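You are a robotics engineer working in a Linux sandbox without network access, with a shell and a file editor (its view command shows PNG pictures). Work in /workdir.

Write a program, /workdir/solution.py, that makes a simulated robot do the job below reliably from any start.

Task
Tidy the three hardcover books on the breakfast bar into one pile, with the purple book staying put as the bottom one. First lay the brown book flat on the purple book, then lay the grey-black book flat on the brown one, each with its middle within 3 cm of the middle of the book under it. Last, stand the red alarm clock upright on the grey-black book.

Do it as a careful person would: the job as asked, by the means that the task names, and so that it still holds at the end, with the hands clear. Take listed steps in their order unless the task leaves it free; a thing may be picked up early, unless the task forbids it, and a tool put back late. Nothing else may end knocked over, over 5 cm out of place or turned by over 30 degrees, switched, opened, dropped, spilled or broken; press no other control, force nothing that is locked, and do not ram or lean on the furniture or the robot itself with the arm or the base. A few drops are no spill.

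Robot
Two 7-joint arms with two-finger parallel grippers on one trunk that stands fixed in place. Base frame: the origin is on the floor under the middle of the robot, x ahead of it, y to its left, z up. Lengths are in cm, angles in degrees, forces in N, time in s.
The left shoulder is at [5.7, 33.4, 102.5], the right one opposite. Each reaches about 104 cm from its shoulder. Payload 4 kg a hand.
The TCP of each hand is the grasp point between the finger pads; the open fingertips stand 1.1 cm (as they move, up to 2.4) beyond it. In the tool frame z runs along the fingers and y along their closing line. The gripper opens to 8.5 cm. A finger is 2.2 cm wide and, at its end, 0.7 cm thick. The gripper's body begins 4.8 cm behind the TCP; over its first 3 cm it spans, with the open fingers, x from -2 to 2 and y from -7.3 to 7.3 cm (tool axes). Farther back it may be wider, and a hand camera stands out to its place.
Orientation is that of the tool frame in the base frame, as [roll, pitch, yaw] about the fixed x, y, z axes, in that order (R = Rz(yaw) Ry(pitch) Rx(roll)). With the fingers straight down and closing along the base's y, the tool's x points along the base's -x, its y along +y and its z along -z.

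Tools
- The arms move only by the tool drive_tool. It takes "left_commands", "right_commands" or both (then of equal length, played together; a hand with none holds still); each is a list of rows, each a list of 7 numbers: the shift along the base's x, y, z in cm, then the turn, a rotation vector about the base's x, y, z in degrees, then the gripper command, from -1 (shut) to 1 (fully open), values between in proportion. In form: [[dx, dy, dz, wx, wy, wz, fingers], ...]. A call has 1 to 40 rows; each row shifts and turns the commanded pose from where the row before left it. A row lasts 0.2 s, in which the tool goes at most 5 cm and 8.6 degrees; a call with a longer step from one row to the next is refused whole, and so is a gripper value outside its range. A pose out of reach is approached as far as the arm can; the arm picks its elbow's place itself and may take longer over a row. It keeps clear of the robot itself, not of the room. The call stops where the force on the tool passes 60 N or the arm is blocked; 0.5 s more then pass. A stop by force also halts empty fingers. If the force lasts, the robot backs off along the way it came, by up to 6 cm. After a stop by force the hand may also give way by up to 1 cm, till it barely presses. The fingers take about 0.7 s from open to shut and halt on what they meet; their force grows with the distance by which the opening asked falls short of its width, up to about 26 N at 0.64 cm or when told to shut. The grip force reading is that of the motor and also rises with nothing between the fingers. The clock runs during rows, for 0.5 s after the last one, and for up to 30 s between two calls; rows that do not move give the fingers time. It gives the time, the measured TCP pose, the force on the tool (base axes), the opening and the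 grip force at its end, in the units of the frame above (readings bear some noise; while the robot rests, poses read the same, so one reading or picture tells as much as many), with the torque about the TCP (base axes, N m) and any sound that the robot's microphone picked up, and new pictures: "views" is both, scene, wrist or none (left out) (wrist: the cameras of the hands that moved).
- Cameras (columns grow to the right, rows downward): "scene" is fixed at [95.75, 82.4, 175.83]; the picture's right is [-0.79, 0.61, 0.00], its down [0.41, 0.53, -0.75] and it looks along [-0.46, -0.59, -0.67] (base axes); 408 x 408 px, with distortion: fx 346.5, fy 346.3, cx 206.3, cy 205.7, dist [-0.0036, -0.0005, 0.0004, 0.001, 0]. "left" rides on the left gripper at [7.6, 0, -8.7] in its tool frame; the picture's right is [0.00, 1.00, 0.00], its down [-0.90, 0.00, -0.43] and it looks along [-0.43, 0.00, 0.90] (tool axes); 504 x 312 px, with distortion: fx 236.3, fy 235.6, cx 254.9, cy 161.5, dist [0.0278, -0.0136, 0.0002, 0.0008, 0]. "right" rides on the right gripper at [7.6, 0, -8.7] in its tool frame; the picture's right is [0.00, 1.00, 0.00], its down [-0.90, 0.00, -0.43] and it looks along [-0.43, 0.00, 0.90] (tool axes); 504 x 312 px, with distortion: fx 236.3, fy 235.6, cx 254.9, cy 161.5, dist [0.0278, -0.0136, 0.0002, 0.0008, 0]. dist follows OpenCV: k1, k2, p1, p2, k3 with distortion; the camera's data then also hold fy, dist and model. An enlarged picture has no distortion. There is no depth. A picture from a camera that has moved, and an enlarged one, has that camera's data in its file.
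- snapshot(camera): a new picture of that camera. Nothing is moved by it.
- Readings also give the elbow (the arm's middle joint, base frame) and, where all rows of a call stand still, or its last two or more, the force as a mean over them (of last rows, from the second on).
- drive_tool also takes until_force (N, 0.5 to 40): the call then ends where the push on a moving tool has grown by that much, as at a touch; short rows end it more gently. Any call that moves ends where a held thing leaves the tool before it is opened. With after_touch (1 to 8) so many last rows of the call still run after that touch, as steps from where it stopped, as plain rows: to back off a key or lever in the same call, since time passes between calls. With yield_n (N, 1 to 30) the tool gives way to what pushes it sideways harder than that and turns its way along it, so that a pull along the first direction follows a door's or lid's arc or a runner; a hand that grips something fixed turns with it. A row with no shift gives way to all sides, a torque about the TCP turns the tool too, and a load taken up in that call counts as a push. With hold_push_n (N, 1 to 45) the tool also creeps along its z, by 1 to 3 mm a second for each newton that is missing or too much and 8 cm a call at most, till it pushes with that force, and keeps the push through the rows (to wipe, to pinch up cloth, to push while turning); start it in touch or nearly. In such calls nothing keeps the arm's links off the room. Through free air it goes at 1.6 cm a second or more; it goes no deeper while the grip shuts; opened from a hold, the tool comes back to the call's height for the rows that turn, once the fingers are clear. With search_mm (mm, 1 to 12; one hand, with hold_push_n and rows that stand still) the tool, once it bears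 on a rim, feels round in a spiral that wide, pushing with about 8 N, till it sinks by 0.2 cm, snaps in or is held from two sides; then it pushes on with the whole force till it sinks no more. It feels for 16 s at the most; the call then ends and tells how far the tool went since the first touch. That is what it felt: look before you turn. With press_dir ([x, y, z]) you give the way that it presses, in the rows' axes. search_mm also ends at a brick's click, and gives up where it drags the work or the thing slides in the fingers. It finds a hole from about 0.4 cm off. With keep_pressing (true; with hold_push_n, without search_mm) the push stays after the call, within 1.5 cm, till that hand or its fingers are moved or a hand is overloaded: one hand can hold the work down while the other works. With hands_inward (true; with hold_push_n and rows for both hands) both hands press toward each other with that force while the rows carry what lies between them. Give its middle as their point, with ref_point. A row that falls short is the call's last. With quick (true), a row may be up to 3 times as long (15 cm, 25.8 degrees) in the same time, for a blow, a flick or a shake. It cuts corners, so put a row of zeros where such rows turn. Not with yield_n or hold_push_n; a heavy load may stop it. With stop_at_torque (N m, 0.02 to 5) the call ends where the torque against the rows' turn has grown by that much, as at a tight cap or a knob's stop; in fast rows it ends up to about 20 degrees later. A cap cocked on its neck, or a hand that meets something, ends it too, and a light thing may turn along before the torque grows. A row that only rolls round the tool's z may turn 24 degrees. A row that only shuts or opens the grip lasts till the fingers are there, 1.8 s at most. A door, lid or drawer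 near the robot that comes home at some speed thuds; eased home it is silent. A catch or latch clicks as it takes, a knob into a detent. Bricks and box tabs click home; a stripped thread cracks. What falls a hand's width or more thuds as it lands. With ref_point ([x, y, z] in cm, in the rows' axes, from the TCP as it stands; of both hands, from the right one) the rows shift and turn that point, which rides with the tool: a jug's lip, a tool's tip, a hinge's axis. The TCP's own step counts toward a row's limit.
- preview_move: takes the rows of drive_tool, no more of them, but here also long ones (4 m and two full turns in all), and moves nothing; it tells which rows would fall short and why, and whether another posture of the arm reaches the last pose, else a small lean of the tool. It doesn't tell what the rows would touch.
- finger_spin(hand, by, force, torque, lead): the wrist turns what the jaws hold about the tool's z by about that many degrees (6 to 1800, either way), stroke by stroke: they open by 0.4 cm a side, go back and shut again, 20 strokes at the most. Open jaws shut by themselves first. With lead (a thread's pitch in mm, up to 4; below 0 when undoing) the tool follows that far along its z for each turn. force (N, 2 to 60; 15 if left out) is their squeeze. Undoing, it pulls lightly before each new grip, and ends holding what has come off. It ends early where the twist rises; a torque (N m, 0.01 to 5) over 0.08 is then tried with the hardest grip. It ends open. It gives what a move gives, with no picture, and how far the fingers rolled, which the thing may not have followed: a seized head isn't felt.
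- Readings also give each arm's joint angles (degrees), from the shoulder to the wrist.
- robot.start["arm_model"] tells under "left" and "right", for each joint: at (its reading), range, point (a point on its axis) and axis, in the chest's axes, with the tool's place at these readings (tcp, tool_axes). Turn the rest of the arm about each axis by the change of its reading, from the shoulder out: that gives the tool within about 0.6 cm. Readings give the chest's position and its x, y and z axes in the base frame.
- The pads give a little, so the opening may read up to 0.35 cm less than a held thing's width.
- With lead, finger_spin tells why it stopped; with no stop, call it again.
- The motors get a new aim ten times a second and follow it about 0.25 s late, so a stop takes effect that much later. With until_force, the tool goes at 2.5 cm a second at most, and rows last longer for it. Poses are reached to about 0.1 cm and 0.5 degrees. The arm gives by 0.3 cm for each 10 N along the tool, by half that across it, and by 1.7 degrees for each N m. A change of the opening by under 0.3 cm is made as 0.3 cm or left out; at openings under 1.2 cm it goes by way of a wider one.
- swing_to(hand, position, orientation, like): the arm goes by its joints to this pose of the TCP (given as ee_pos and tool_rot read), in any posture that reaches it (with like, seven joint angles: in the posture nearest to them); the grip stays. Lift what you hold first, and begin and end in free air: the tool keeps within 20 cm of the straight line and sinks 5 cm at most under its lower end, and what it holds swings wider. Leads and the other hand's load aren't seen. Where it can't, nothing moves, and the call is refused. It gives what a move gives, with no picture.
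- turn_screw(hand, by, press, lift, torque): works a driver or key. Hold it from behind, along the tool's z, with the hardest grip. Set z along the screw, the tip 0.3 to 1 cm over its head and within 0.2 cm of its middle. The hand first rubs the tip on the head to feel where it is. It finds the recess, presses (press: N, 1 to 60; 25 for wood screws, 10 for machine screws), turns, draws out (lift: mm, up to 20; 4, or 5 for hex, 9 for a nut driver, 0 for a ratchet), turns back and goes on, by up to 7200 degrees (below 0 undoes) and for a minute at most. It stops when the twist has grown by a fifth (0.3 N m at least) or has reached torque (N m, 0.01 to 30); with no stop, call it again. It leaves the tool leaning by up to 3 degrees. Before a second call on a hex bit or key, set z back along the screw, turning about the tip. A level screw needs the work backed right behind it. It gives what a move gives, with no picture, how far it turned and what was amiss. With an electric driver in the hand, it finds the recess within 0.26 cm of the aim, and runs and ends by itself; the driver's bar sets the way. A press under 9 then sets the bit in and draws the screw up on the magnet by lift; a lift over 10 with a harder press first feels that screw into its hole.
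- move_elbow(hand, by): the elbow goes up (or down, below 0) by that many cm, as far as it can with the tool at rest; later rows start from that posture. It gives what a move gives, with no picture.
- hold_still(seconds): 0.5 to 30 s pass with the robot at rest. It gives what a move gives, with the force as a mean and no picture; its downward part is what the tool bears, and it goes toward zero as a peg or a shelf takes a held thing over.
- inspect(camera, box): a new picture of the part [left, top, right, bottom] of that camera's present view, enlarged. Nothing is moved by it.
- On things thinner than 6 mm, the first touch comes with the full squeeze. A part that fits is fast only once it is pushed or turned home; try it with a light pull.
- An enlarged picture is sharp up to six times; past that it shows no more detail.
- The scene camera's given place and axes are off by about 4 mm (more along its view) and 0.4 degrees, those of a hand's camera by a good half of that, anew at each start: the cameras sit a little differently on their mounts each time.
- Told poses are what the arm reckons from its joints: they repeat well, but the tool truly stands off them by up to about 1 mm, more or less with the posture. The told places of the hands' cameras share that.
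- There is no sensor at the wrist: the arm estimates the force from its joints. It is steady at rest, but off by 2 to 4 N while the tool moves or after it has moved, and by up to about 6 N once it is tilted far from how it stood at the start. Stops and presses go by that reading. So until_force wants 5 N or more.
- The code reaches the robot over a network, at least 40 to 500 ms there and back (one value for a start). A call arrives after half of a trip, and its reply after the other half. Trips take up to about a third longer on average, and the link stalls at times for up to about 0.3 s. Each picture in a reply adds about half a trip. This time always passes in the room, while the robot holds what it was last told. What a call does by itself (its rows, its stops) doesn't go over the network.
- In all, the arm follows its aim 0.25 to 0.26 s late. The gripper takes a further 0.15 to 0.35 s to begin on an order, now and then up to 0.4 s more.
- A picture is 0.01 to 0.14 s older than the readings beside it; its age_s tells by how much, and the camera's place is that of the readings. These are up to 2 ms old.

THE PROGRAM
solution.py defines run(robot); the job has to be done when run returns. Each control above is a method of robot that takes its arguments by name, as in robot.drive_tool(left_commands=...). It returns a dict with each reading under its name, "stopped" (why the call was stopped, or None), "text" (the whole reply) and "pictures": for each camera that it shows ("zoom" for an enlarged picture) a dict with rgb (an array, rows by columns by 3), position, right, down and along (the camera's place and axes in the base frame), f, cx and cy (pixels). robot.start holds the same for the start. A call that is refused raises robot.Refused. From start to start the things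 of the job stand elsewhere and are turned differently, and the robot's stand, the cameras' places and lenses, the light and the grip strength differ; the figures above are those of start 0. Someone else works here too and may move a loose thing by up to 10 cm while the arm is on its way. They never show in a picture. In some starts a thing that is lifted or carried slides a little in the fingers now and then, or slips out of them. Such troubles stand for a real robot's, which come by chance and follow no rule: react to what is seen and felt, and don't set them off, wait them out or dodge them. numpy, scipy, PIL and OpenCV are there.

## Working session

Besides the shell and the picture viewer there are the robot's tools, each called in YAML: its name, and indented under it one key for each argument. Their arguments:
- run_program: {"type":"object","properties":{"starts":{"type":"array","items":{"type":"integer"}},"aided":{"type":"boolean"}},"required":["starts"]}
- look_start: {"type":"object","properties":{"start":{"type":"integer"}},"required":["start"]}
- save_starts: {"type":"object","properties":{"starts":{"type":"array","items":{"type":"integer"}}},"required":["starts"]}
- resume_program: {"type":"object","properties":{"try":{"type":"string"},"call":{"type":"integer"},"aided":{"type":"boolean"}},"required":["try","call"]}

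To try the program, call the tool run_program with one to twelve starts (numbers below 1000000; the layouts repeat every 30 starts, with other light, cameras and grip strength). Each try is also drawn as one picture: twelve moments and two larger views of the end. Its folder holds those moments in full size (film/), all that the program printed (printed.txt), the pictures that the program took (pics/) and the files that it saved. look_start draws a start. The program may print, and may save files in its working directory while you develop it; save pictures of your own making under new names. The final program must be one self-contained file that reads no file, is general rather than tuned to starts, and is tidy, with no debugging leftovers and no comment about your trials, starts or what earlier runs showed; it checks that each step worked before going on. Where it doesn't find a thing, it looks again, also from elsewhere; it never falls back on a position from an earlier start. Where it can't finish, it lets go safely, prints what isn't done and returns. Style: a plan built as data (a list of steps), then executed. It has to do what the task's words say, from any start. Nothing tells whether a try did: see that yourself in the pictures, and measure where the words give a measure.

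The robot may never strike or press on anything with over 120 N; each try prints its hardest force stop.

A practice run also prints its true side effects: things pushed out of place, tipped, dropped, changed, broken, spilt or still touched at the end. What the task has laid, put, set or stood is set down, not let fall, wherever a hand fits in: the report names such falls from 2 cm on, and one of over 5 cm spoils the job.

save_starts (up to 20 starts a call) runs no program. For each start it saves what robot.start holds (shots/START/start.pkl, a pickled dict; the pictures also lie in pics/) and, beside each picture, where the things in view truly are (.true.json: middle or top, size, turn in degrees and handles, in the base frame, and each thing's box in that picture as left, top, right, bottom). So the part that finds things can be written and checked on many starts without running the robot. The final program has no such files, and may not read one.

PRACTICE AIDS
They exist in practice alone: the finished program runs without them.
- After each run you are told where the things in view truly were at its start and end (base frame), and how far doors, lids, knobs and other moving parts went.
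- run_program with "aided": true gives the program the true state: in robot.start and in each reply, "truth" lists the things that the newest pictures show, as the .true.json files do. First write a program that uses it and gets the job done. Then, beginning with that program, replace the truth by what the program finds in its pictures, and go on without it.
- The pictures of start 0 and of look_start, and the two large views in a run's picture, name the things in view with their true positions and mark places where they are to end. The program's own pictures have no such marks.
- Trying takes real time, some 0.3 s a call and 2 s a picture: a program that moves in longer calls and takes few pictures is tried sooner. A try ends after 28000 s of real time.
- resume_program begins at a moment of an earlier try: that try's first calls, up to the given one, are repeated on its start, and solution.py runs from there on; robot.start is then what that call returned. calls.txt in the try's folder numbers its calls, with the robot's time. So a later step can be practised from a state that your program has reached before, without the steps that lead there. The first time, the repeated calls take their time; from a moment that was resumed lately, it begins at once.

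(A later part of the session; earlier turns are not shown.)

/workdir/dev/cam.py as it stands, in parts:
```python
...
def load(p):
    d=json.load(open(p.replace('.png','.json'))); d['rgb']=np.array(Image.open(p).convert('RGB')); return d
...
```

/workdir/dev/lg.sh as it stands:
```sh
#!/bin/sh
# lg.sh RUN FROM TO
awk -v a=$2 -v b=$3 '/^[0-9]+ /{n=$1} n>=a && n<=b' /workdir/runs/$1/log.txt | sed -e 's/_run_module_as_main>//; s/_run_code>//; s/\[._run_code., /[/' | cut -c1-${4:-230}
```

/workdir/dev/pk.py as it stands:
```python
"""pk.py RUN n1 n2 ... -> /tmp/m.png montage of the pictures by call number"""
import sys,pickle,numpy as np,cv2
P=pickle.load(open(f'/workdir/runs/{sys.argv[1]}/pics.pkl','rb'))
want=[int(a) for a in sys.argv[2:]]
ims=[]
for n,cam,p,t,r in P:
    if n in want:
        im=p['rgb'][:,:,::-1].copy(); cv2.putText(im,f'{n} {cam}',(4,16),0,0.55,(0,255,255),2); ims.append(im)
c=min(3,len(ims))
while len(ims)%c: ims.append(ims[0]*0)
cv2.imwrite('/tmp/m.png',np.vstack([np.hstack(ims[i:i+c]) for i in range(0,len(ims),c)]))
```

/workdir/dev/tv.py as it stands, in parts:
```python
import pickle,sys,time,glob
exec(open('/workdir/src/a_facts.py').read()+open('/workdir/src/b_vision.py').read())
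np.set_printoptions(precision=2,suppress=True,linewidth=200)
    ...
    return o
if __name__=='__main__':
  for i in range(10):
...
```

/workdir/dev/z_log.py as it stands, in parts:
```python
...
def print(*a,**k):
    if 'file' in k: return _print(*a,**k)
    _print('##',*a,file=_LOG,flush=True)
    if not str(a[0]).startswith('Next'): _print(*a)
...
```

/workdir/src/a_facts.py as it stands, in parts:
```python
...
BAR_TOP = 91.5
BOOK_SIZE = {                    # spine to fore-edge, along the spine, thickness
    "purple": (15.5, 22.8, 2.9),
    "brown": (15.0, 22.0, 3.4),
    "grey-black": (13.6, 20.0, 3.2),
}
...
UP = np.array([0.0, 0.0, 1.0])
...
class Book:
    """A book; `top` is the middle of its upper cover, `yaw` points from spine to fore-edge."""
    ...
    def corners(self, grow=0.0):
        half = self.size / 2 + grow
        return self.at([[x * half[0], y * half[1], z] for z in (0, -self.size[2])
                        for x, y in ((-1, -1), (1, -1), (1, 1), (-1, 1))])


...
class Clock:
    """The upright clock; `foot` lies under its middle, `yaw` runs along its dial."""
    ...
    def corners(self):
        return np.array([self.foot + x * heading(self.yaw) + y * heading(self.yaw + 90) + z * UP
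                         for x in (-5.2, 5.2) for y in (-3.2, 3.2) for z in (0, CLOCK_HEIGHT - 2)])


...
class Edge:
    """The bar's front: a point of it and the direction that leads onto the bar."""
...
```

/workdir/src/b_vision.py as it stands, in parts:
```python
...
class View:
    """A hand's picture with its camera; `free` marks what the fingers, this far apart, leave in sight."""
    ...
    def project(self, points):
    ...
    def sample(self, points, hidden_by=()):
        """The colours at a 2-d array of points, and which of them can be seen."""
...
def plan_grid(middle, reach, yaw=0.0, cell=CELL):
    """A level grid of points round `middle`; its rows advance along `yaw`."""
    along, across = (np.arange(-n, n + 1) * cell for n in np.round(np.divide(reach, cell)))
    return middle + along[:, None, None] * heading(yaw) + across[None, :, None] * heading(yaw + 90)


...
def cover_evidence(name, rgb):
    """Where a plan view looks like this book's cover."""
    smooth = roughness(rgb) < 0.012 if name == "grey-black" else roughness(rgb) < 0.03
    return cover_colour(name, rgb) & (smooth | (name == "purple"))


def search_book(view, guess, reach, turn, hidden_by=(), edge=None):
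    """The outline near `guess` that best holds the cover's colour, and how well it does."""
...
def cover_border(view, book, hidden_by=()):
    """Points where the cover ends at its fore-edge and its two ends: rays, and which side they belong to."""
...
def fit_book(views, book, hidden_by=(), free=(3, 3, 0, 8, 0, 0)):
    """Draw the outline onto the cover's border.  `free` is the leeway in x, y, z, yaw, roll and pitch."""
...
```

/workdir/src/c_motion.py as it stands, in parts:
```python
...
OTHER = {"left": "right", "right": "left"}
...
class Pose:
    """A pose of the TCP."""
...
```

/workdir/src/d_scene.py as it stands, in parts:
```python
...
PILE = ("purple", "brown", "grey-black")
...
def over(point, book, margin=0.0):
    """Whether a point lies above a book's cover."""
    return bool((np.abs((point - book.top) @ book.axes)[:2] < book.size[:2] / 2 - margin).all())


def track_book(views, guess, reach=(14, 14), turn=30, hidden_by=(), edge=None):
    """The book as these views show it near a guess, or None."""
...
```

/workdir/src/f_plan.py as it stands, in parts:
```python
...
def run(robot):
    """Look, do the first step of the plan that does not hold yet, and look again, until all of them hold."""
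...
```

```bash
cd /workdir; sh dev/lg.sh 020_start6 34 66 215;  sh dev/lg.sh 020_start6 126 145 215; python3 - <<'E'
import pickle
s=pickle.load(open('/workdir/shots/0/start.pkl','rb'))
for h in ('left','right'):
    print(h,s['arm_model'][h]['range'])
E
```

```text
34 snap right ['survey', 'views_from', 'view'] 
      clock True [81.79 19.96 91.5 ] [155.72   0.72] err (array([ 0.19, -0.04,  0.1 ]), -2)
      book grey-black True [ 66.16 -21.96  94.7 ] [-0.2  0.   0. ] err [0.16 0.04 0.  ]
      book brown True [67.07 37.15 94.9 ] [-0.4  0.   0. ] err [0.27 0.05 0.  ]
      book purple True [66.83  7.49 94.4 ] [0. 0. 0.] err [ 0.33 -0.11 -0.05]
## Next: lay the brown book on the purple book
35 t=64.3 lay_book>move left n=1 p=[58.54, 25.33, 124.03] r=[-179.5, -30.1, -0.3] F=[1.0, -1.8, 0.3] gap=8.51 q=[10, 10, -2, 68, 7, 73, -12] 
36 t=68.8 lay_book>take_book>move right n=15 p=[51.45, 33.2, 93.38] r=[89.9, -0.4, 114.4] F=[1.0, 1.4, 1.4] gap=5.84 q=[78, 67, 12, 80, 122, 61, -69] 
37 snap left ['lay_book', 'take_book', 'view'] 
      book brown True [67.17 37.15 94.9 ] [-0.2  0.   0. ] err [0.37 0.05 0.  ]
38 t=70.8 lay_book>take_book>move right n=1 p=[55.06, 34.87, 93.36] r=[89.8, -0.5, 114.4] F=[1.7, 1.4, 1.1] gap=5.84 q=[75, 69, 12, 73, 122, 57, -66] 
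39 snap left ['lay_book', 'take_book', 'view'] 
      book brown True [67.15 37.15 94.9 ] [-0.1  0.   0. ] err [0.35 0.05 0.  ]
40 t=73.5 lay_book>take_book>feel right n=8 p=[58.63, 36.57, 93.27] r=[89.9, -0.4, 114.4] F=[0.5, 0.0, 2.9] gap=5.84 q=[72, 72, 12, 64, 122, 53, -62] 
41 t=76.4 lay_book>take_book>open_to right n=4 p=[58.6, 36.53, 93.31] r=[90.5, -0.5, 114.5] F=[0.2, 1.7, 1.6] gap=3.36 q=[72, 71, 12, 65, 122, 53, -62] 
42 t=77.8 lay_book>take_book>move right n=3 p=[56.66, 36.53, 93.39] r=[90.8, -0.6, 114.4] F=[2.3, 1.3, -5.7] gap=3.36 q=[74, 70, 12, 67, 121, 54, -62] 
43 t=81.5 lay_book>take_book>open_to right n=4 p=[56.62, 36.55, 93.27] r=[90.0, -0.3, 114.4] F=[1.6, 1.0, 1.5] gap=5.84 q=[74, 71, 12, 67, 121, 55, -62] 
44 snap left ['lay_book', 'take_book', 'view'] TRUTH brown=[64.8, 37.1, 93.2] yaw0.0 tilt90 z[91.5, 94.9]
      book brown True [65.1  37.13 94.9 ] [0.1 0.  0. ] err [0.3  0.03 0.  ]
45 t=83.4 lay_book>take_book>feel right n=4 p=[58.56, 36.85, 93.22] r=[90.1, -0.3, 114.8] F=[-0.1, 1.9, 1.7] gap=5.84 q=[72, 72, 12, 64, 122, 53, -62] 
46 t=86.3 lay_book>take_book>open_to right n=4 p=[58.54, 36.9, 93.21] r=[90.4, -0.3, 114.7] F=[0.4, 0.8, -0.7] gap=3.36 q=[72, 72, 12, 64, 122, 52, -62] 
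47 t=88.3 lay_book>move right n=4 p=[58.41, 36.7, 94.6] r=[92.6, 1.2, 114.5] F=[0.4, 2.2, -5.0] gap=3.36 q=[72, 69, 12, 66, 120, 50, -57] STOP stopped in row 4 (right hand): the arm was blocked; the commanded pose i
      >> stops so far: 1
      >> stopped in row 4 (right hand): the arm was blocked; the commanded pose is now the measured one
## Trouble: the right hand did not get where it was sent
48 t=90.6 stand_back>feel right n=25 p=[58.52, 36.82, 93.2] r=[90.5, 0.1, 114.5] F=[0.4, 0.1, -1.0] gap=3.36 q=[72, 72, 12, 64, 121, 53, -61] STOP stopped in row 8 (right hand): the force on the tool changed by as m
      >> stops so far: 1
      >> stopped in row 8 (right hand): the force on the tool changed by as much as was asked; the commanded pose now lies on the row's line, as far along as the tool got
49 t=93.2 stand_back>open_to right n=4 p=[58.45, 36.84, 93.14] r=[91.7, 0.8, 114.4] F=[1.6, 1.8, 2.1] gap=4.92 q=[72, 71, 12, 64, 120, 52, -59] 
      >> stops so far: 1
50 t=94.8 stand_back right n=4 p=[51.73, 33.79, 93.23] r=[91.7, 0.8, 114.4] F=[2.1, 1.7, 2.2] gap=4.92 q=[78, 66, 11, 79, 121, 59, -65] 
      >> stops so far: 1
51 t=98.6 stand_back right n=15 p=[58.48, -12.58, 124.0] r=[-179.0, -30.1, 0.7] F=[1.7, 2.6, -0.3] gap=4.92 q=[25, 16, -5, 60, 15, 77, -28] 
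      >> stops so far: 1
52 t=100.1 survey>views_from>take_posts left n=1 p=[58.51, 27.56, 124.0] r=[-179.5, -30.0, -0.3] F=[0.8, -2.1, 0.3] gap=8.51 q=[7, 9, -2, 68, 5, 73, -9] 
52 t=100.1 survey>views_from>take_posts right n=1 p=[58.46, -12.52, 123.96] r=[-179.1, -30.1, 0.8] F=[1.6, 2.8, -0.4] gap=8.51 q=[25, 16, -5, 60, 15, 77, -28] 
      >> stops so far: 1
53 snap left ['survey', 'views_from', 'view'] 
54 snap right ['survey', 'views_from', 'view'] 
      clock True [81.83 19.99 91.5 ] [156.66   0.73] err (array([ 0.23, -0.01,  0.1 ]), -1)
      book grey-black True [ 66.16 -21.97  94.7 ] [-0.3  0.   0. ] err [0.16 0.03 0.  ]
      book brown True [64.97 37.04 94.9 ] [-0.8  0.   0. ] err [0.27 0.04 0.  ]
      book purple True [66.86  7.5  94.4 ] [-0.  0.  0.] err [ 0.36 -0.1  -0.05]
## Next: lay the brown book on the purple book
55 t=102.3 lay_book>move left n=1 p=[58.52, 25.29, 124.07] r=[-179.5, -30.1, -0.3] F=[1.8, -0.3, 0.8] gap=8.51 q=[10, 10, -2, 67, 7, 73, -12] 
      >> stops so far: 1
56 t=106.3 lay_book>take_book>move right n=15 p=[51.1, 33.5, 93.15] r=[91.3, 0.7, 114.1] F=[1.5, 1.5, 1.1] gap=5.84 q=[78, 66, 11, 79, 120, 60, -66] 
      >> stops so far: 1
57 snap left ['lay_book', 'take_book', 'view'] 
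      book brown True [65.02 37.13 94.9 ] [-0.4  0.   0. ] err [0.32 0.13 0.  ]
58 t=107.8 lay_book>take_book>move right n=2 p=[54.86, 35.19, 93.14] r=[91.2, 0.6, 114.4] F=[0.4, 0.6, 1.0] gap=5.84 q=[75, 68, 11, 72, 121, 56, -63] 
      >> stops so far: 1
59 snap left ['lay_book', 'take_book', 'view'] 
      book brown True [65.02 37.13 94.9 ] [-0.4  0.   0. ] err [0.32 0.13 0.  ]
60 t=110.7 lay_book>take_book>feel right n=9 p=[58.41, 36.89, 93.2] r=[91.3, 0.6, 114.4] F=[0.7, 1.3, 3.2] gap=5.84 q=[72, 71, 12, 64, 120, 52, -59] 
      >> stops so far: 1
61 t=112.9 lay_book>take_book>open_to right n=4 p=[58.39, 36.88, 93.19] r=[90.8, 0.3, 114.4] F=[0.1, 0.3, 2.5] gap=3.36 q=[72, 72, 12, 64, 121, 52, -60] 
      >> stops so far: 1
62 t=114.5 lay_book>move right n=4 p=[58.32, 36.78, 97.96] r=[92.5, 0.6, 114.4] F=[2.0, 2.5, -7.0] gap=3.36 q=[72, 66, 11, 66, 118, 49, -55] 
      >> stops so far: 1
63 snap left ['lay_book', 'view'] TRUTH brown=[64.9, 37.3, 97.8] yaw-142.0 tilt88 z[95.5, 100.1]
      book purple True [66.95  7.61 94.4 ] [0. 0. 0.] err [ 0.45  0.01 -0.05]
64 t=120.3 lay_book>move right n=23 p=[56.12, 6.88, 98.14] r=[93.9, 1.0, 114.0] F=[2.1, 1.5, -7.2] gap=3.36 q=[61, 47, 13, 126, 152, 74, -94] 
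      >> stops so far: 1
65 snap left ['lay_book', 'view'] TRUTH brown=[63.1, 7.5, 97.7] yaw-146.0 tilt87 z[95.0, 100.3]
      book purple True [66.95  7.61 94.4 ] [0. 0. 0.] err [ 0.45  0.01 -0.05]
66 t=122.8 lay_book>feel right n=5 p=[56.1, 7.06, 96.66] r=[92.1, 0.5, 113.3] F=[0.6, 1.5, -4.7] gap=3.36 q=[61, 51, 12, 125, 150, 79, -95] STOP stopped in row 5 (right hand): the force on the tool changed by as muc
      >> stops so far: 1
      >> stopped in row 5 (right hand): the force on the tool changed by as much as was asked; the commanded pose now lies on the row's line, as far along as the tool got
126 t=230.9 stand_clock right n=3 p=[58.55, -22.4, 124.07] r=[-179.7, -30.1, 0.5] F=[0.4, 1.9, 1.2] gap=8.51 q=[12, 11, -4, 66, 8, 74, -16] 
      >> stops so far: 1
127 t=232.7 stand_clock>move left n=5 p=[71.67, 15.49, 115.71] r=[-179.7, -50.3, 21.3] F=[2.1, -3.0, -0.5] gap=8.51 q=[41, 28, 17, 70, 36, 53, -64] 
      >> stops so far: 1
128 snap left ['stand_clock', 'view'] 
      clock True [81.84 19.6  91.5 ] [117.16   0.79] err (array([-0.16, -0.1 ,  0.1 ]), -3)
129 t=237.0 stand_clock>move left n=12 p=[70.93, 15.2, 110.75] r=[-108.2, 0.1, -68.0] F=[1.3, -3.6, 0.5] gap=1.79 q=[52, 32, 23, 94, 84, 44, -30] 
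      >> stops so far: 1
130 snap left ['stand_clock', 'view'] 
      clock True [81.86 19.19 91.5 ] [121.19   0.9 ] err (array([-0.14, -0.51,  0.1 ]), 1)
      clock True [81.95 19.37 91.5 ] [123.86   0.83] err (array([-0.05, -0.33,  0.1 ]), 4)
131 t=239.9 stand_clock>move left n=3 p=[78.05, 17.7, 108.26] r=[-107.7, 0.3, -68.0] F=[1.8, -2.8, 0.3] gap=1.79 q=[44, 39, 24, 87, 87, 38, -31] 
      >> stops so far: 1
132 snap left ['stand_clock', 'view'] 
      clock True [81.97 19.   91.5 ] [127.38   0.93] err (array([-0.03, -0.7 ,  0.1 ]), 7)
      clock True [81.92 19.24 91.5 ] [123.9    0.85] err (array([-0.08, -0.46,  0.1 ]), 4)
133 t=242.5 stand_clock>move left n=5 p=[81.48, 19.01, 107.0] r=[-107.7, 0.3, -68.0] F=[2.3, -4.0, -1.7] gap=1.79 q=[41, 43, 24, 82, 86, 35, -30] 
      >> stops so far: 1
134 t=244.4 stand_clock>open_to left n=4 p=[81.45, 19.07, 107.11] r=[-107.7, 0.8, -68.0] F=[0.7, -1.8, 1.2] gap=0.53 q=[41, 43, 24, 82, 86, 35, -29] 
      >> stops so far: 1
135 snap right ['stand_clock', 'view'] TRUTH clock=[82.1, 19.6, 99.2] yaw122.0 tilt3 z[91.2, 107.1]
      book grey-black True [ 61.9    7.25 101.  ] [-1.  0.  0.] err [-5.   -0.35  0.  ]
136 t=250.3 stand_clock left n=24 p=[61.53, 6.96, 117.79] r=[-107.9, 0.1, -70.0] F=[1.6, -4.5, -2.6] gap=0.53 q=[62, 24, 14, 92, 76, 62, -19] 
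      >> stops so far: 1
137 t=251.9 stand_clock>feel left n=3 p=[61.55, 6.94, 116.65] r=[-107.8, 0.1, -70.1] F=[2.5, -3.1, 1.6] gap=0.53 q=[62, 25, 14, 93, 77, 61, -22] STOP stopped in row 3 (left hand): the force on the tool changed by as
      >> stops so far: 1
      >> stopped in row 3 (left hand): the force on the tool changed by as much as was asked; the commanded pose now lies on the row's line, as far along as the tool got
138 t=254.8 stand_clock>open_to left n=4 p=[61.53, 7.09, 116.66] r=[-107.8, 0.1, -70.1] F=[3.4, -4.2, -0.9] gap=1.79 q=[62, 25, 14, 93, 77, 61, -22] 
      >> stops so far: 1
139 t=257.1 stand_clock>move left n=8 p=[55.23, 4.79, 118.79] r=[-107.9, 0.1, -70.1] F=[3.4, -3.3, -1.3] gap=1.79 q=[69, 22, 11, 94, 74, 70, -21] 
      >> stops so far: 1
140 t=258.6 stand_back left n=4 p=[48.1, 2.22, 121.27] r=[-107.8, 0.1, -70.2] F=[3.8, -3.4, -1.5] gap=1.79 q=[76, 19, 8, 92, 71, 82, -20] 
      >> stops so far: 1
141 t=261.6 survey>views_from>take_posts left n=11 p=[58.6, 27.69, 124.05] r=[180.0, -30.0, 0.0] F=[-0.8, -1.5, -0.8] gap=8.51 q=[28, 9, 26, 69, -2, 73, -4] 
141 t=261.6 survey>views_from>take_posts right n=11 p=[58.51, -12.37, 124.2] r=[-179.8, -30.1, 0.4] F=[0.6, 1.4, 0.0] gap=8.51 q=[25, 17, -6, 58, 16, 79, -29] 
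      >> stops so far: 1
142 t=263.6 views_from>take_posts>swing left n=0 p=[58.53, 27.6, 124.01] r=[-179.9, -30.0, -0.1] F=[1.4, -0.6, 0.4] gap=8.51 q=[10, 9, 2, 68, 4, 73, -8] 
      >> stops so far: 1
143 snap left ['survey', 'views_from', 'view'] TRUTH clock=[62.8, 7.1, 108.6] yaw120.0 tilt4 z[100.7, 116.4]
144 snap right ['survey', 'views_from', 'view'] 
      clock True [ 62.92   7.07 101.  ] [115.99   0.74] err (array([ 0.12, -0.03,  0.1 ]), -4)
      book grey-black True [ 67.29   7.58 101.  ] [-0.1  0.   0. ] err [ 0.39 -0.02  0.  ]
      book brown True [66.99  7.29 97.8 ] [0.3 0.  0. ] err [ 0.19 -0.31  0.  ]
      book purple True [66.95  7.61 94.4 ] [0. 0. 0.] err [ 0.45  0.01 -0.05]
## Next: stand the alarm clock on the grey-black book
145 t=266.2 stand_clock left n=3 p=[58.54, 37.67, 123.96] r=[180.0, -30.0, -0.1] F=[0.1, -1.5, 0.5] gap=8.51 q=[-2, 9, 7, 69, -6, 73, 9] 
      >> stops so far: 1
left [[-175.0, 175.0], [-126.0, 126.0], [-175.0, 175.0], [2.0, 145.0], [-175.0, 175.0], [-117.0, 117.0], [-175.0, 175.0]]
right [[-175.0, 175.0], [-126.0, 126.0], [-175.0, 175.0], [2.0, 145.0], [-175.0, 175.0], [-117.0, 117.0], [-175.0, 175.0]]
```

```bash
cd /workdir; cat dev/kin.py; sed -n 44,50p runs/020_start6/calls.txt | cut -c1-400; ls runs/020_start6/film; python3 dev/pk.py 020_start6 44 63 135
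```

```text
import numpy as np, pickle
from scipy.spatial.transform import Rotation as Rot
def skew(a): return np.array([[0,-a[2],a[1]],[a[2],0,-a[0]],[-a[1],a[0],0]])
class Arm:
    def __init__(s,start,h):
        m=start['arm_model'][h]; C=np.array(start['chest axes'],float).T; c=np.array(start['chest position'])
        s.at=np.array(m['at']); s.lim=np.array(m['range'])
        s.P=np.array(m['point'])@C.T+c; s.A=np.array(m['axis'])@C.T; s.A/=np.linalg.norm(s.A,axis=1)[:,None]
        s.tcp=C@np.array(m['tcp'])+c; s.R=C@np.array(m['tool_axes']).T
        s.K=[skew(a) for a in s.A]
    def fk(s,q):
        R=np.eye(3);t=np.zeros(3);P=[];A=[]
        for i in range(7):
            P.append(R@s.P[i]+t);A.append(R@s.A[i])
            th=np.radians(q[i]-s.at[i]);K=s.K[i]
            Ri=np.eye(3)+np.sin(th)*K+(1-np.cos(th))*K@K
            t=t+R@(s.P[i]-Ri@s.P[i]);R=R@Ri
        return R@s.tcp+t,R@s.R,np.array(P),np.array(A)
    def ik(s,p,R,q0,it=60,center=0.0):
        q=np.array(q0,float); mid=s.lim.mean(1); half=(s.lim[:,1]-s.lim[:,0])/2
        for k in range(it):
            t,T,P,A=s.fk(q)
            e=np.r_[p-t,30*Rot.from_matrix(R@T.T).as_rotvec()]
            J=np.vstack([np.cross(A,t-P).T,30*A.T])
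            n=np.linalg.norm(e)
            if n>10:e*=10/n
            Ji=J.T@np.linalg.inv(J@J.T+1*np.eye(6))
            dq=np.degrees(Ji@e)
            if center and k<it-8:
                u=(q-mid)/half
                dq+=(np.eye(7)-Ji@J)@(-center*u**7)
            q=np.clip(q+dq,s.lim[:,0],s.lim[:,1])
            if n<0.02 and not center:break
        return q,n
    def margin(s,q): return np.minimum(q-s.lim[:,0],s.lim[:,1]-q)
def tool(az,el,roll=0):
    # az: heading, el: degrees below the horizon; roll 0: camera on top; -90: camera to the left
    a,e=np.radians([az,el]); z=np.array([np.cos(a)*np.cos(e),np.sin(a)*np.cos(e),-np.sin(e)])
    y=np.array([-np.sin(a),np.cos(a),0]); x=np.cross(y,z)
    return np.c_[x,y,z]@Rot.from_euler('z',roll+180,degrees=True).as_matrix()
44 81.7 s snapshot
45 83.4 s drive_tool
46 86.3 s drive_tool
47 88.3 s drive_tool
48 90.6 s drive_tool
49 93.2 s drive_tool
50 94.8 s drive_tool
00_0s.png
01_21s.png
02_39s.png
03_62s.png
04_81s.png
05_100s.png
06_120s.png
07_148s.png
08_178s.png
09_222s.png
10_264s.png
11_299s.png
```

View /tmp/m.png

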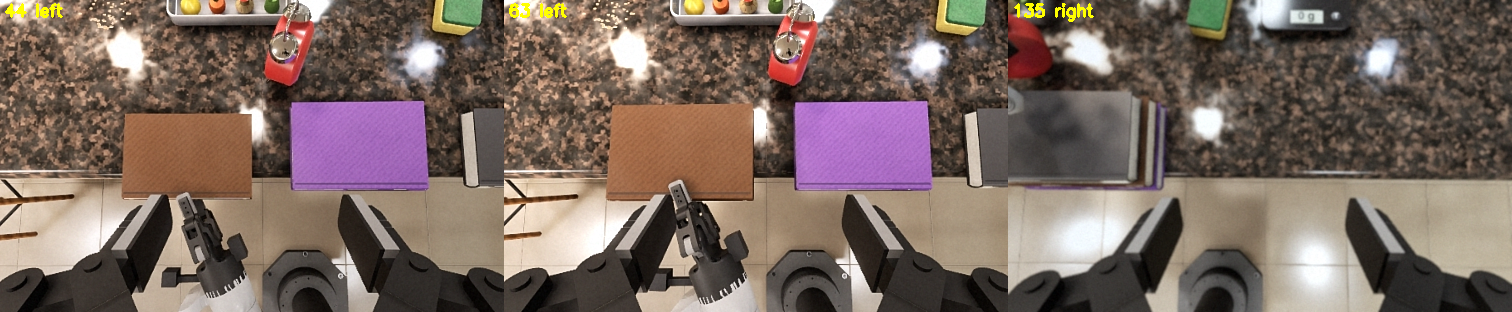

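View /workdir/runs/020_start6/film.png

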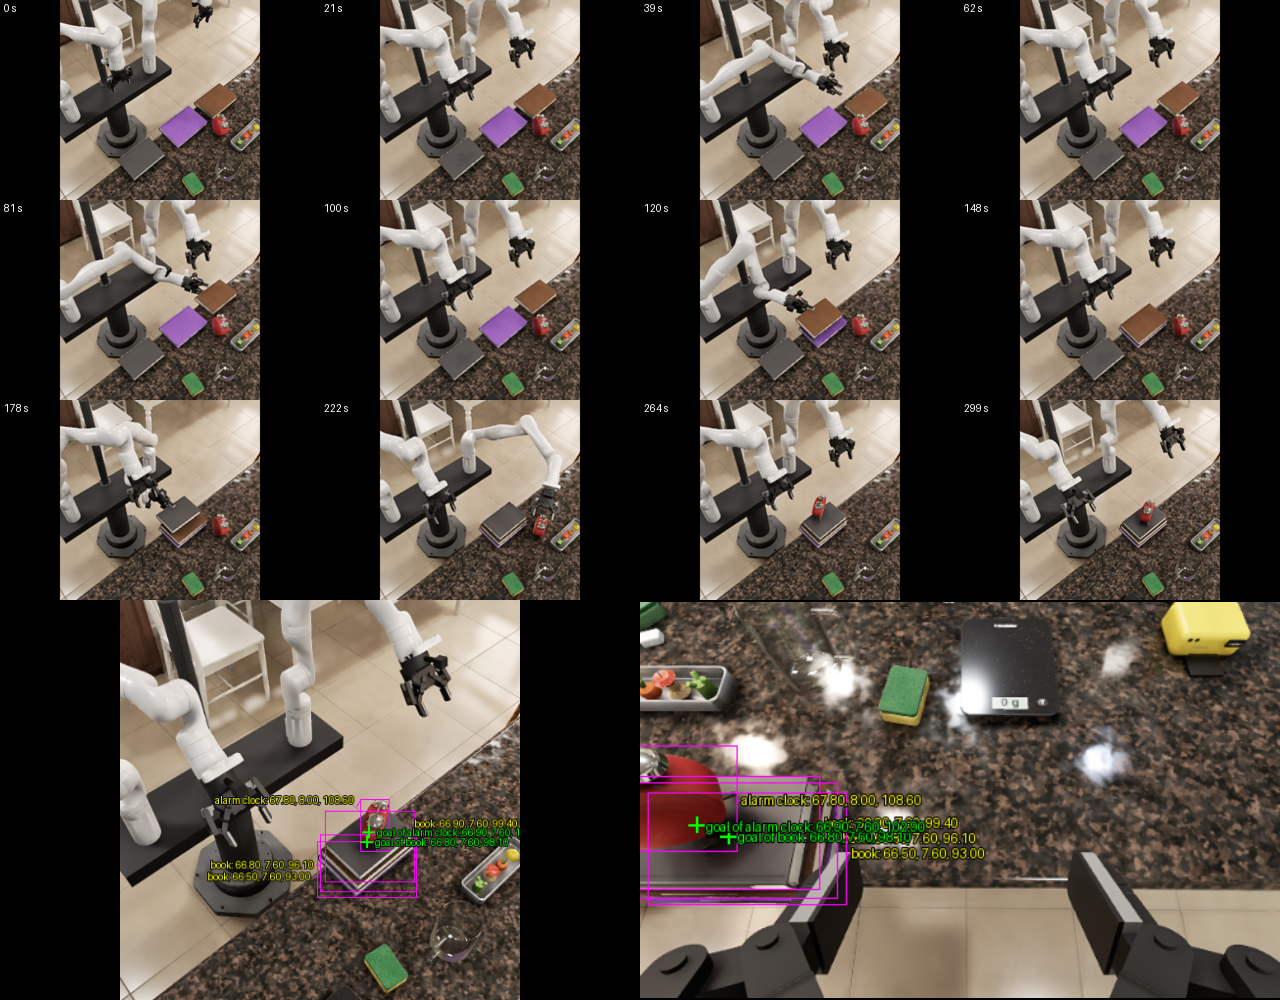

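```bash
cd /workdir; cat > dev/x4.py <<'E'
def _run(robot):
    r=robot._r
    for rows in ([[0,0,1.22,0,0,0,-1]]*4, [[0,0,0.5,0,0,0,-1]]*10):
        print(r.preview_move(right_commands=rows)['text'][:900])
    print(robot.start['right_elbow'])
    o=r.drive_tool(right_commands=[[0,0,1.22,0,0,0,-1]]*4)
    print(o['text'][:1200])
E
cat src/*.py dev/z_log.py dev/x4.py > solution.py
```

```text
(no output)
```

resume_program:
  try: "020_start6"
  call: 46
  aided: true

```text
start 6: the program ran to its end; ended at 88 s after 3 calls; force stops 0; side effects: book is still touched; picture: runs/021_start6/film.png
truly, at the start (base frame, cm): book middle [66.8, 34.5, 93.2], turned -46.0 degrees; book middle [66.5, 7.6, 93.0], turned 0.0 degrees; book middle [66.0, -22.0, 93.1], turned 0.0 degrees; alarm clock middle [81.6, 20.0, 99.1], turned 158.0 degrees
truly, at the end (base frame, cm): book middle [64.8, 37.1, 96.8], turned -108.0 degrees; book middle [66.5, 7.6, 93.0], turned 0.0 degrees; book middle [66.0, -22.0, 93.1], turned 0.0 degrees; alarm clock middle [81.6, 20.0, 99.1], turned 158.0 degrees; lemon end middle [94.0, 37.8, 93.1], turned -90.0 degrees; carrot top middle [94.0, 32.6, 93.6], turned -90.0 degrees; scrap dish middle [94.0, 30.0, 93.0], turned -90.0 degrees; apple core middle [94.0, 27.4, 94.4], turned -90.0 degrees; broccoli stalk middle [94.0, 22.0, 93.9], turned -90.0 degrees
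every row is in reach
every row is in reach
[18.7, 4.91, 115.5]
time: 88.2
left_ee_pos: [58.52, 25.36, 124.0]
left_tool_rot: [-179.6, -30.0, -0.3]
left_ft_force: [0.9, -0.7, 0.5]
left_torque: [0.08, 0.31, -0.07]
left_finger_gap: 8.51
left_finger_force: 0.0
left_joint angles: [9.8, 9.9, -2.5, 67.5, 7.1, 73.3, -12.2]
left_elbow: [13.19, 32.29, 143.92]
right_ee_pos: [58.48, 36.74, 96.12]
right_tool_rot: [91.3, 0.6, 114.8]
right_ft_force: [0.4, 0.7, -7.2]
right_torque: [-0.24, 0.16, -0.34]
right_finger_gap: 3.36
right_finger_force: 37.5
right_joint angles: [72.3, 67.9, 12.0, 66.0, 120.6, 50.4, -58.3]
right_elbow: [18.39, 4.01, 118.2]
right joints allow a turn about the tool's z of: [160.0, -240.0]
chest position: [0.01, 0.01, 102.49]
chest axes: [[1.0, 0.0, -0.0002], [0.0, 1.0, -0.0001], [0.0002, 0.0001, 1.0]]
```

```bash
cd /workdir; cat > dev/x4.py <<'E'
def _run(robot):
    r=robot._r
    def show(o):
        print(o['time'],o['right_ee_pos'],o['right_tool_rot'],o['right_elbow'],o['left_ee_pos'],o['stopped'],[l for l in o['text'].split('\n') if not l.startswith(('left','right','chest','time'))])
    show(r.drive_tool(right_commands=[[0,0,1.22,0,0,0,-1]]*4))
    show(r.hold_still(seconds=1))
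    show(r.drive_tool(right_commands=[[0,0,0,0,0,0,-1]]*4))
    show(r.drive_tool(right_commands=[[0,0,1,0,0,0,-1]]*2))
    show(r.drive_tool(left_commands=[[4,0,1,0,0,0,1]]*14))
    show(r.hold_still(seconds=1))
    show(r.drive_tool(left_commands=[[-4,0,-1,0,0,0,1]]*4))
E
cat src/*.py dev/z_log.py dev/x4.py > solution.py
```

```text
(no output)
```

resume_program:
  try: "020_start6"
  call: 46
  aided: true

```text
start 6: the program ran to its end; ended at 99 s after 7 calls; force stops 0; side effects: book is still touched; book doesn't lie flat; picture: runs/022_start6/film.png
truly, at the start (base frame, cm): book middle [66.8, 34.5, 93.2], turned -46.0 degrees; book middle [66.5, 7.6, 93.0], turned 0.0 degrees; book middle [66.0, -22.0, 93.1], turned 0.0 degrees; alarm clock middle [81.6, 20.0, 99.1], turned 158.0 degrees
truly, at the end (base frame, cm): book middle [65.4, 37.1, 98.9], turned -179.0 degrees; book middle [66.5, 7.6, 93.0], turned 0.0 degrees; book middle [66.0, -22.0, 93.1], turned 0.0 degrees; alarm clock middle [81.6, 20.0, 99.1], turned 158.0 degrees; lemon end middle [94.0, 37.8, 93.1], turned -90.0 degrees; carrot top middle [94.0, 32.6, 93.6], turned -90.0 degrees; scrap dish middle [94.0, 30.0, 93.0], turned -90.0 degrees; apple core middle [94.0, 27.4, 94.4], turned -90.0 degrees; broccoli stalk middle [94.0, 22.0, 93.9], turned -90.0 degrees
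87.8 [58.52, 36.74, 96.26] [91.2, 0.5, 114.8] [18.39, 4.01, 118.2] [58.53, 25.36, 123.99] None []
89.5 [58.57, 36.91, 98.2] [90.0, -0.3, 114.8] [18.28, 3.7, 118.99] [58.52, 25.36, 123.99] None []
91.0 [58.57, 36.91, 98.2] [90.0, -0.3, 114.8] [18.28, 3.7, 118.99] [58.52, 25.36, 123.99] None []
92.2 [58.54, 36.86, 99.53] [90.4, 0.1, 114.8] [18.18, 3.19, 120.1] [58.52, 25.36, 123.99] None []
94.6 [58.54, 36.88, 100.26] [90.0, -0.3, 114.8] [18.1, 3.1, 120.38] [73.03, 25.4, 127.56] None []
96.3 [58.54, 36.88, 100.26] [90.0, -0.3, 114.8] [18.1, 3.1, 120.38] [73.05, 25.41, 127.55] None []
98.6 [58.53, 36.88, 100.25] [90.0, -0.3, 114.8] [18.1, 3.1, 120.38] [56.92, 25.49, 123.54] None []
```

```bash
cd /workdir; nproc; cat > dev/reg.py <<'E'
"""Regression of local book tracking on saved pictures: from the true place and from wrong guesses."""
import pickle,sys,glob,time
from multiprocessing import Pool
exec(''.join(open(f'/workdir/src/{f}.py').read() for f in ('a_facts','b_vision','c_motion','d_scene')))
np.set_printoptions(precision=2,suppress=True,linewidth=200)
NM={220:'brown',228:'purple',200:'grey-black'}
def tr(T):
    o={}
    for t in T or []:
        if t['name']=='book':o[NM[round(max(t['size'])*10)]]=t
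        if t['name']=='alarm clock':o['clock']=t
    return o
def pose(r,h): return Pose(np.array(r[h+'_ee_pos']),Rotation.from_euler('xyz',r[h+'_tool_rot'],degrees=True).as_matrix())
def mkview(cam,p,r):
    if 'hand_outline' in globals(): return View(p,r[cam+'_finger_gap'],hand_outline(pose(r,OTHER[cam])))
    return View(p,r[cam+'_finger_gap'])
def items(run):
    P=pickle.load(open(run+'/pics.pkl','rb')); known={}; ex=None
    for n,cam,p,t,r in P:
        T=tr(t); known.update(T)
        if ex is None and 'purple' in T: ex=T['purple']['centre'][0]-5.2
        yield n,cam,p,r,T,dict(known),ex
def one(run):
    out=[]; seen=set()
    for n,cam,p,r,T,known,ex in items(run):
        if abs(p['along'][2])<0.6 or ex is None: continue
        v=mkview(cam,p,r); edge=Edge(np.array([ex,0,BAR_TOP]),0.0)
        B={k:Book(k,np.array(t['centre'])+[0,0,BOOK_SIZE[k][2]/2]) for k,t in known.items() if k!='clock'}
        for k in T:
            if k=='clock' or abs(T[k]['tilt']-90)>6: continue
            if any(o!=k and B[o].top[2]>B[k].top[2]+1 and over(B[o].top,B[k]) for o in B): continue
            px=v.project(B[k].top)
            if not(-40<px[0]<544 and -20<px[1]<312): continue
            key=(k,cam,tuple(np.round(B[k].top)),tuple(np.round(v.position/2)),tuple(np.round(pose(r,OTHER[cam]).point/4)))
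            if key in seen: continue
            seen.add(key)
            hid=[B[o].corners(0.3) for o in B if PILE.index(o)>PILE.index(k)]
            if 'clock' in known: hid.append(Clock(np.array(known['clock']['centre'])-7.6*UP,known['clock']['yaw']).corners())
            errs=[]
            for d in((0.3,-0.3),(-4,0.5),(0,5),(-5,-4)):
                b=track_book([v],replace(B[k],top=B[k].top+[d[0],d[1],0]),hidden_by=hid,edge=edge)
                errs.append(np.linalg.norm(b.top-B[k].top) if b else np.nan)
            out.append((run.split('/')[-1],n,cam,k,px.round(),np.array(errs)))
    return out
if __name__=='__main__':
    runs=[r for a in sys.argv[1:] for r in sorted(glob.glob('/workdir/runs/'+a))]
    t0=time.time()
    with Pool() as pool: R=sum(pool.map(one,runs,1),[])
    for k in PILE:
        E=np.array([r[5] for r in R if r[3]==k])
        print(k,len(E),'unseen',np.isnan(E).sum(0),'wrong',(E>1.0).sum(0),'median',np.nanmedian(E).round(2))
    bad=[r for r in R if (r[5]>1.0).any()]
    for r in bad[:25]: print(*r)
    pickle.dump(R,open('/tmp/reg.pkl','wb')); print(round(time.time()-t0),'s')
E
python3 -c "
import pickle
P=pickle.load(open('/workdir/runs/013_start0/pics.pkl','rb')); print(len(P[0]))"; timeout 550 python3 dev/reg.py '020_*' '013_*'
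```

```text
2
5
purple 160 unseen [0 0 0 0] wrong [0 0 0 0] median 0.32
brown 336 unseen [1 1 1 1] wrong [0 0 0 0] median 0.27
grey-black 379 unseen [61 74 78 78] wrong [1 1 2 2] median 0.34
020_start4 14 right grey-black [255. 192.] [0.38 0.38 1.36 0.39]
020_start6 111 right grey-black [119. 138.] [0.31 0.3  0.31 1.47]
013_start0 52 right grey-black [338. 137.] [2.07 2.07 2.07 2.07]
129 s
```

```bash
cd /workdir; python3 - <<'E'
import pickle,numpy as np
R=pickle.load(open('/tmp/reg.pkl','rb'))
u=[r for r in R if np.isnan(r[5]).any()]
print(len(u))
print([(r[0][:3]+'_'+r[0][9:],r[1],r[2][0],r[3][0],int(r[4][0]),int(r[4][1]),int(np.isnan(r[5]).sum())) for r in u if 15<r[4][0]<490])
print([r for r in R if (r[0],r[1]) in (('020_start6',135),('020_start2',121))])
E
```

```text
115
[('020_10', 6, 'r', 'g', 283, 149, 1), ('020_10', 95, 'r', 'g', 119, 139, 4), ('020_11', 72, 'l', 'g', 400, 139, 2), ('020_11', 83, 'l', 'g', 470, 139, 2), ('020_11', 91, 'l', 'g', 400, 139, 4), ('020_11', 100, 'l', 'g', 396, 138, 4), ('020_11', 101, 'r', 'g', 120, 140, 3), ('020_2', 95, 'l', 'g', 396, 138, 1), ('020_2', 121, 'r', 'g', 51, 137, 4), ('020_5', 5, 'r', 'g', 256, 177, 2), ('020_5', 8, 'r', 'g', 313, 150, 1), ('020_5', 114, 'r', 'g', 120, 80, 1), ('020_6', 135, 'r', 'g', 50, 137, 4), ('020_6', 147, 'r', 'g', 263, 160, 4), ('013_0', 4, 'r', 'g', 255, 123, 2), ('013_0', 7, 'r', 'g', 224, 88, 1), ('013_10', 4, 'r', 'g', 282, 148, 1), ('013_10', 54, 'r', 'g', 361, 131, 2), ('013_12', 78, 'r', 'g', 120, 138, 1), ('013_2', 80, 'l', 'g', 395, 139, 1), ('013_2', 84, 'r', 'g', 124, 299, 4), ('013_2', 93, 'l', 'g', 396, 139, 1), ('013_2', 97, 'r', 'g', 100, 295, 4), ('013_2', 112, 'r', 'g', 121, 138, 1), ('013_4', 69, 'l', 'g', 285, 213, 4), ('013_4', 70, 'r', 'g', 211, 212, 4), ('013_4', 72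, 'l', 'g', 308, 274, 4), ('013_4', 73, 'r', 'g', 190, 275, 4), ('013_4', 87, 'l', 'g', 280, 173, 4), ('013_4', 88, 'r', 'g', 218, 172, 4), ('013_5', 4, 'r', 'g', 255, 176, 2), ('013_5', 77, 'l', 'g', 396, 139, 1), ('013_6', 83, 'l', 'g', 472, 279, 4), ('013_8', 82, 'r', 'g', 117, 312, 4), ('013_9', 49, 'r', 'g', 293, 136, 1), ('013_9', 97, 'l', 'g', 392, 137, 1), ('013_9', 101, 'l', 'g', 270, 304, 4)]
[('020_start2', 121, 'right', 'grey-black', array([ 51., 137.]), array([nan, nan, nan, nan])), ('020_start6', 135, 'right', 'grey-black', array([ 50., 137.]), array([nan, nan, nan, nan]))]
```

```bash
cd /workdir; cat > dev/ev.py <<'E'
import sys
sys.argv,args=sys.argv[:1],sys.argv[1:]
exec(open('/workdir/dev/reg.py').read().split("if __name__")[0])
tiles=[]
for a in args:
    run,n0,k=a.split(':'); k={'g':'grey-black','b':'brown','p':'purple'}[k]
    for n,cam,p,r,T,known,ex in items('/workdir/runs/'+run.replace('_','_start')):
        if n!=int(n0): continue
        v=mkview(cam,p,r); edge=Edge(np.array([ex,0,BAR_TOP]),0.0)
        b=Book(k,np.array(known[k]['centre'])+[0,0,BOOK_SIZE[k][2]/2])
        g=plan_grid(b.top,(16,20))[::-1,::-1]; rgb,seen=v.sample(g)
        ev=(cover_evidence(k,rgb)&seen)
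        big=cv2.resize(v.sample(plan_grid(b.top,(16,20),cell=0.4/3)[::-1,::-1])[0],(303,243)).astype(np.uint8)
        s,held,vis=search_book(v,b,(14,14),30,edge=edge)
        f,sup=fit_book([v],s); f0,sup0=fit_book([v],b)
        print(a,'search',(s.top-b.top)[:2],s.yaw,round(held,2),round(vis,2),'fit',(f.top-b.top)[:2],np.round(sup,2),'from truth',(f0.top-b.top)[:2],np.round(sup0,2))
        rays,sides=cover_border(v,f0)[:2]
        for q in v.position+rays: cv2.circle(big,(int(151-(q[1]-b.top[1])*7.5),int(121-(q[0]-b.top[0])*7.5)),1,(0,255,0),-1)
        cv2.putText(big,a,(3,12),0,0.45,(255,255,0),1)
        tiles.append(np.vstack([big,cv2.resize(np.dstack([ev*255,ev*255,np.maximum(ev*255,~seen*120)]).astype(np.uint8),(303,243),interpolation=0)]))
c=min(5,len(tiles))
while len(tiles)%c: tiles.append(tiles[0]*0)
cv2.imwrite('/tmp/m.png',np.vstack([np.hstack(tiles[i:i+c]) for i in range(0,len(tiles),c)])[:,:,::-1])
E
python3 dev/ev.py 020_10:95:g 020_11:91:g 020_11:101:g 020_2:121:g 020_6:135:g 020_6:147:g 020_5:5:g 013_0:52:g 013_10:54:g 020_4:14:g
```

```text
020_10:95:g search [-5.92 13.8 ] -25.0 0.26 0.62 fit [-6.52 12.87] [12  0  2] from truth [0.   0.04] [21  4  6]
020_11:91:g search [ -5.99 -13.62] 30.0 0.23 0.5 fit [ -9.99 -12.98] [11  0  0] from truth [0.04 0.4 ] [21 19  9]
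020_11:101:g search [-6.14 14.17] -30.0 0.17 0.61 fit [-7.94 14.09] [5 0 0] from truth [-0.03  0.25] [28  0  5]
020_2:121:g search [ 0.66 10.18] -15.0 0.2 0.36 fit [1.95 9.91] [8 0 4] from truth [0.31 0.19] [21  0  9]
020_6:135:g search [-6.29 -1.44] 20.0 0.5 0.85 fit [-7.16 -0.67] [ 5  0 10] from truth [ 0.23 -0.42] [23  0 16]
020_6:147:g search [ -6.4 -14.4] 0.0 0.19 0.41 fit [ -6.17 -16.35] [ 0 10  0] from truth [ 0.17 -0.04] [22 17 11]
020_5:5:g search [1.56 0.54] 5.0 0.71 1.0 fit [0.1  0.09] [31  6 10] from truth [0.1  0.08] [31  5 10]
013_0:52:g search [-2.  0.] 0.0 0.75 0.98 fit [-1.39  1.53] [30 19 19] from truth [-1.39  1.54] [30 19 19]
013_10:54:g search [1.2 0. ] 0.0 0.78 1.0 fit [ 0.02 -0.14] [31  5 15] from truth [ 0.02 -0.13] [31  5 15]
020_4:14:g search [1.66 0.66] -5.0 0.69 1.0 fit [-0.06  0.36] [31  1 16] from truth [-0.06  0.38] [31  1 16]
```

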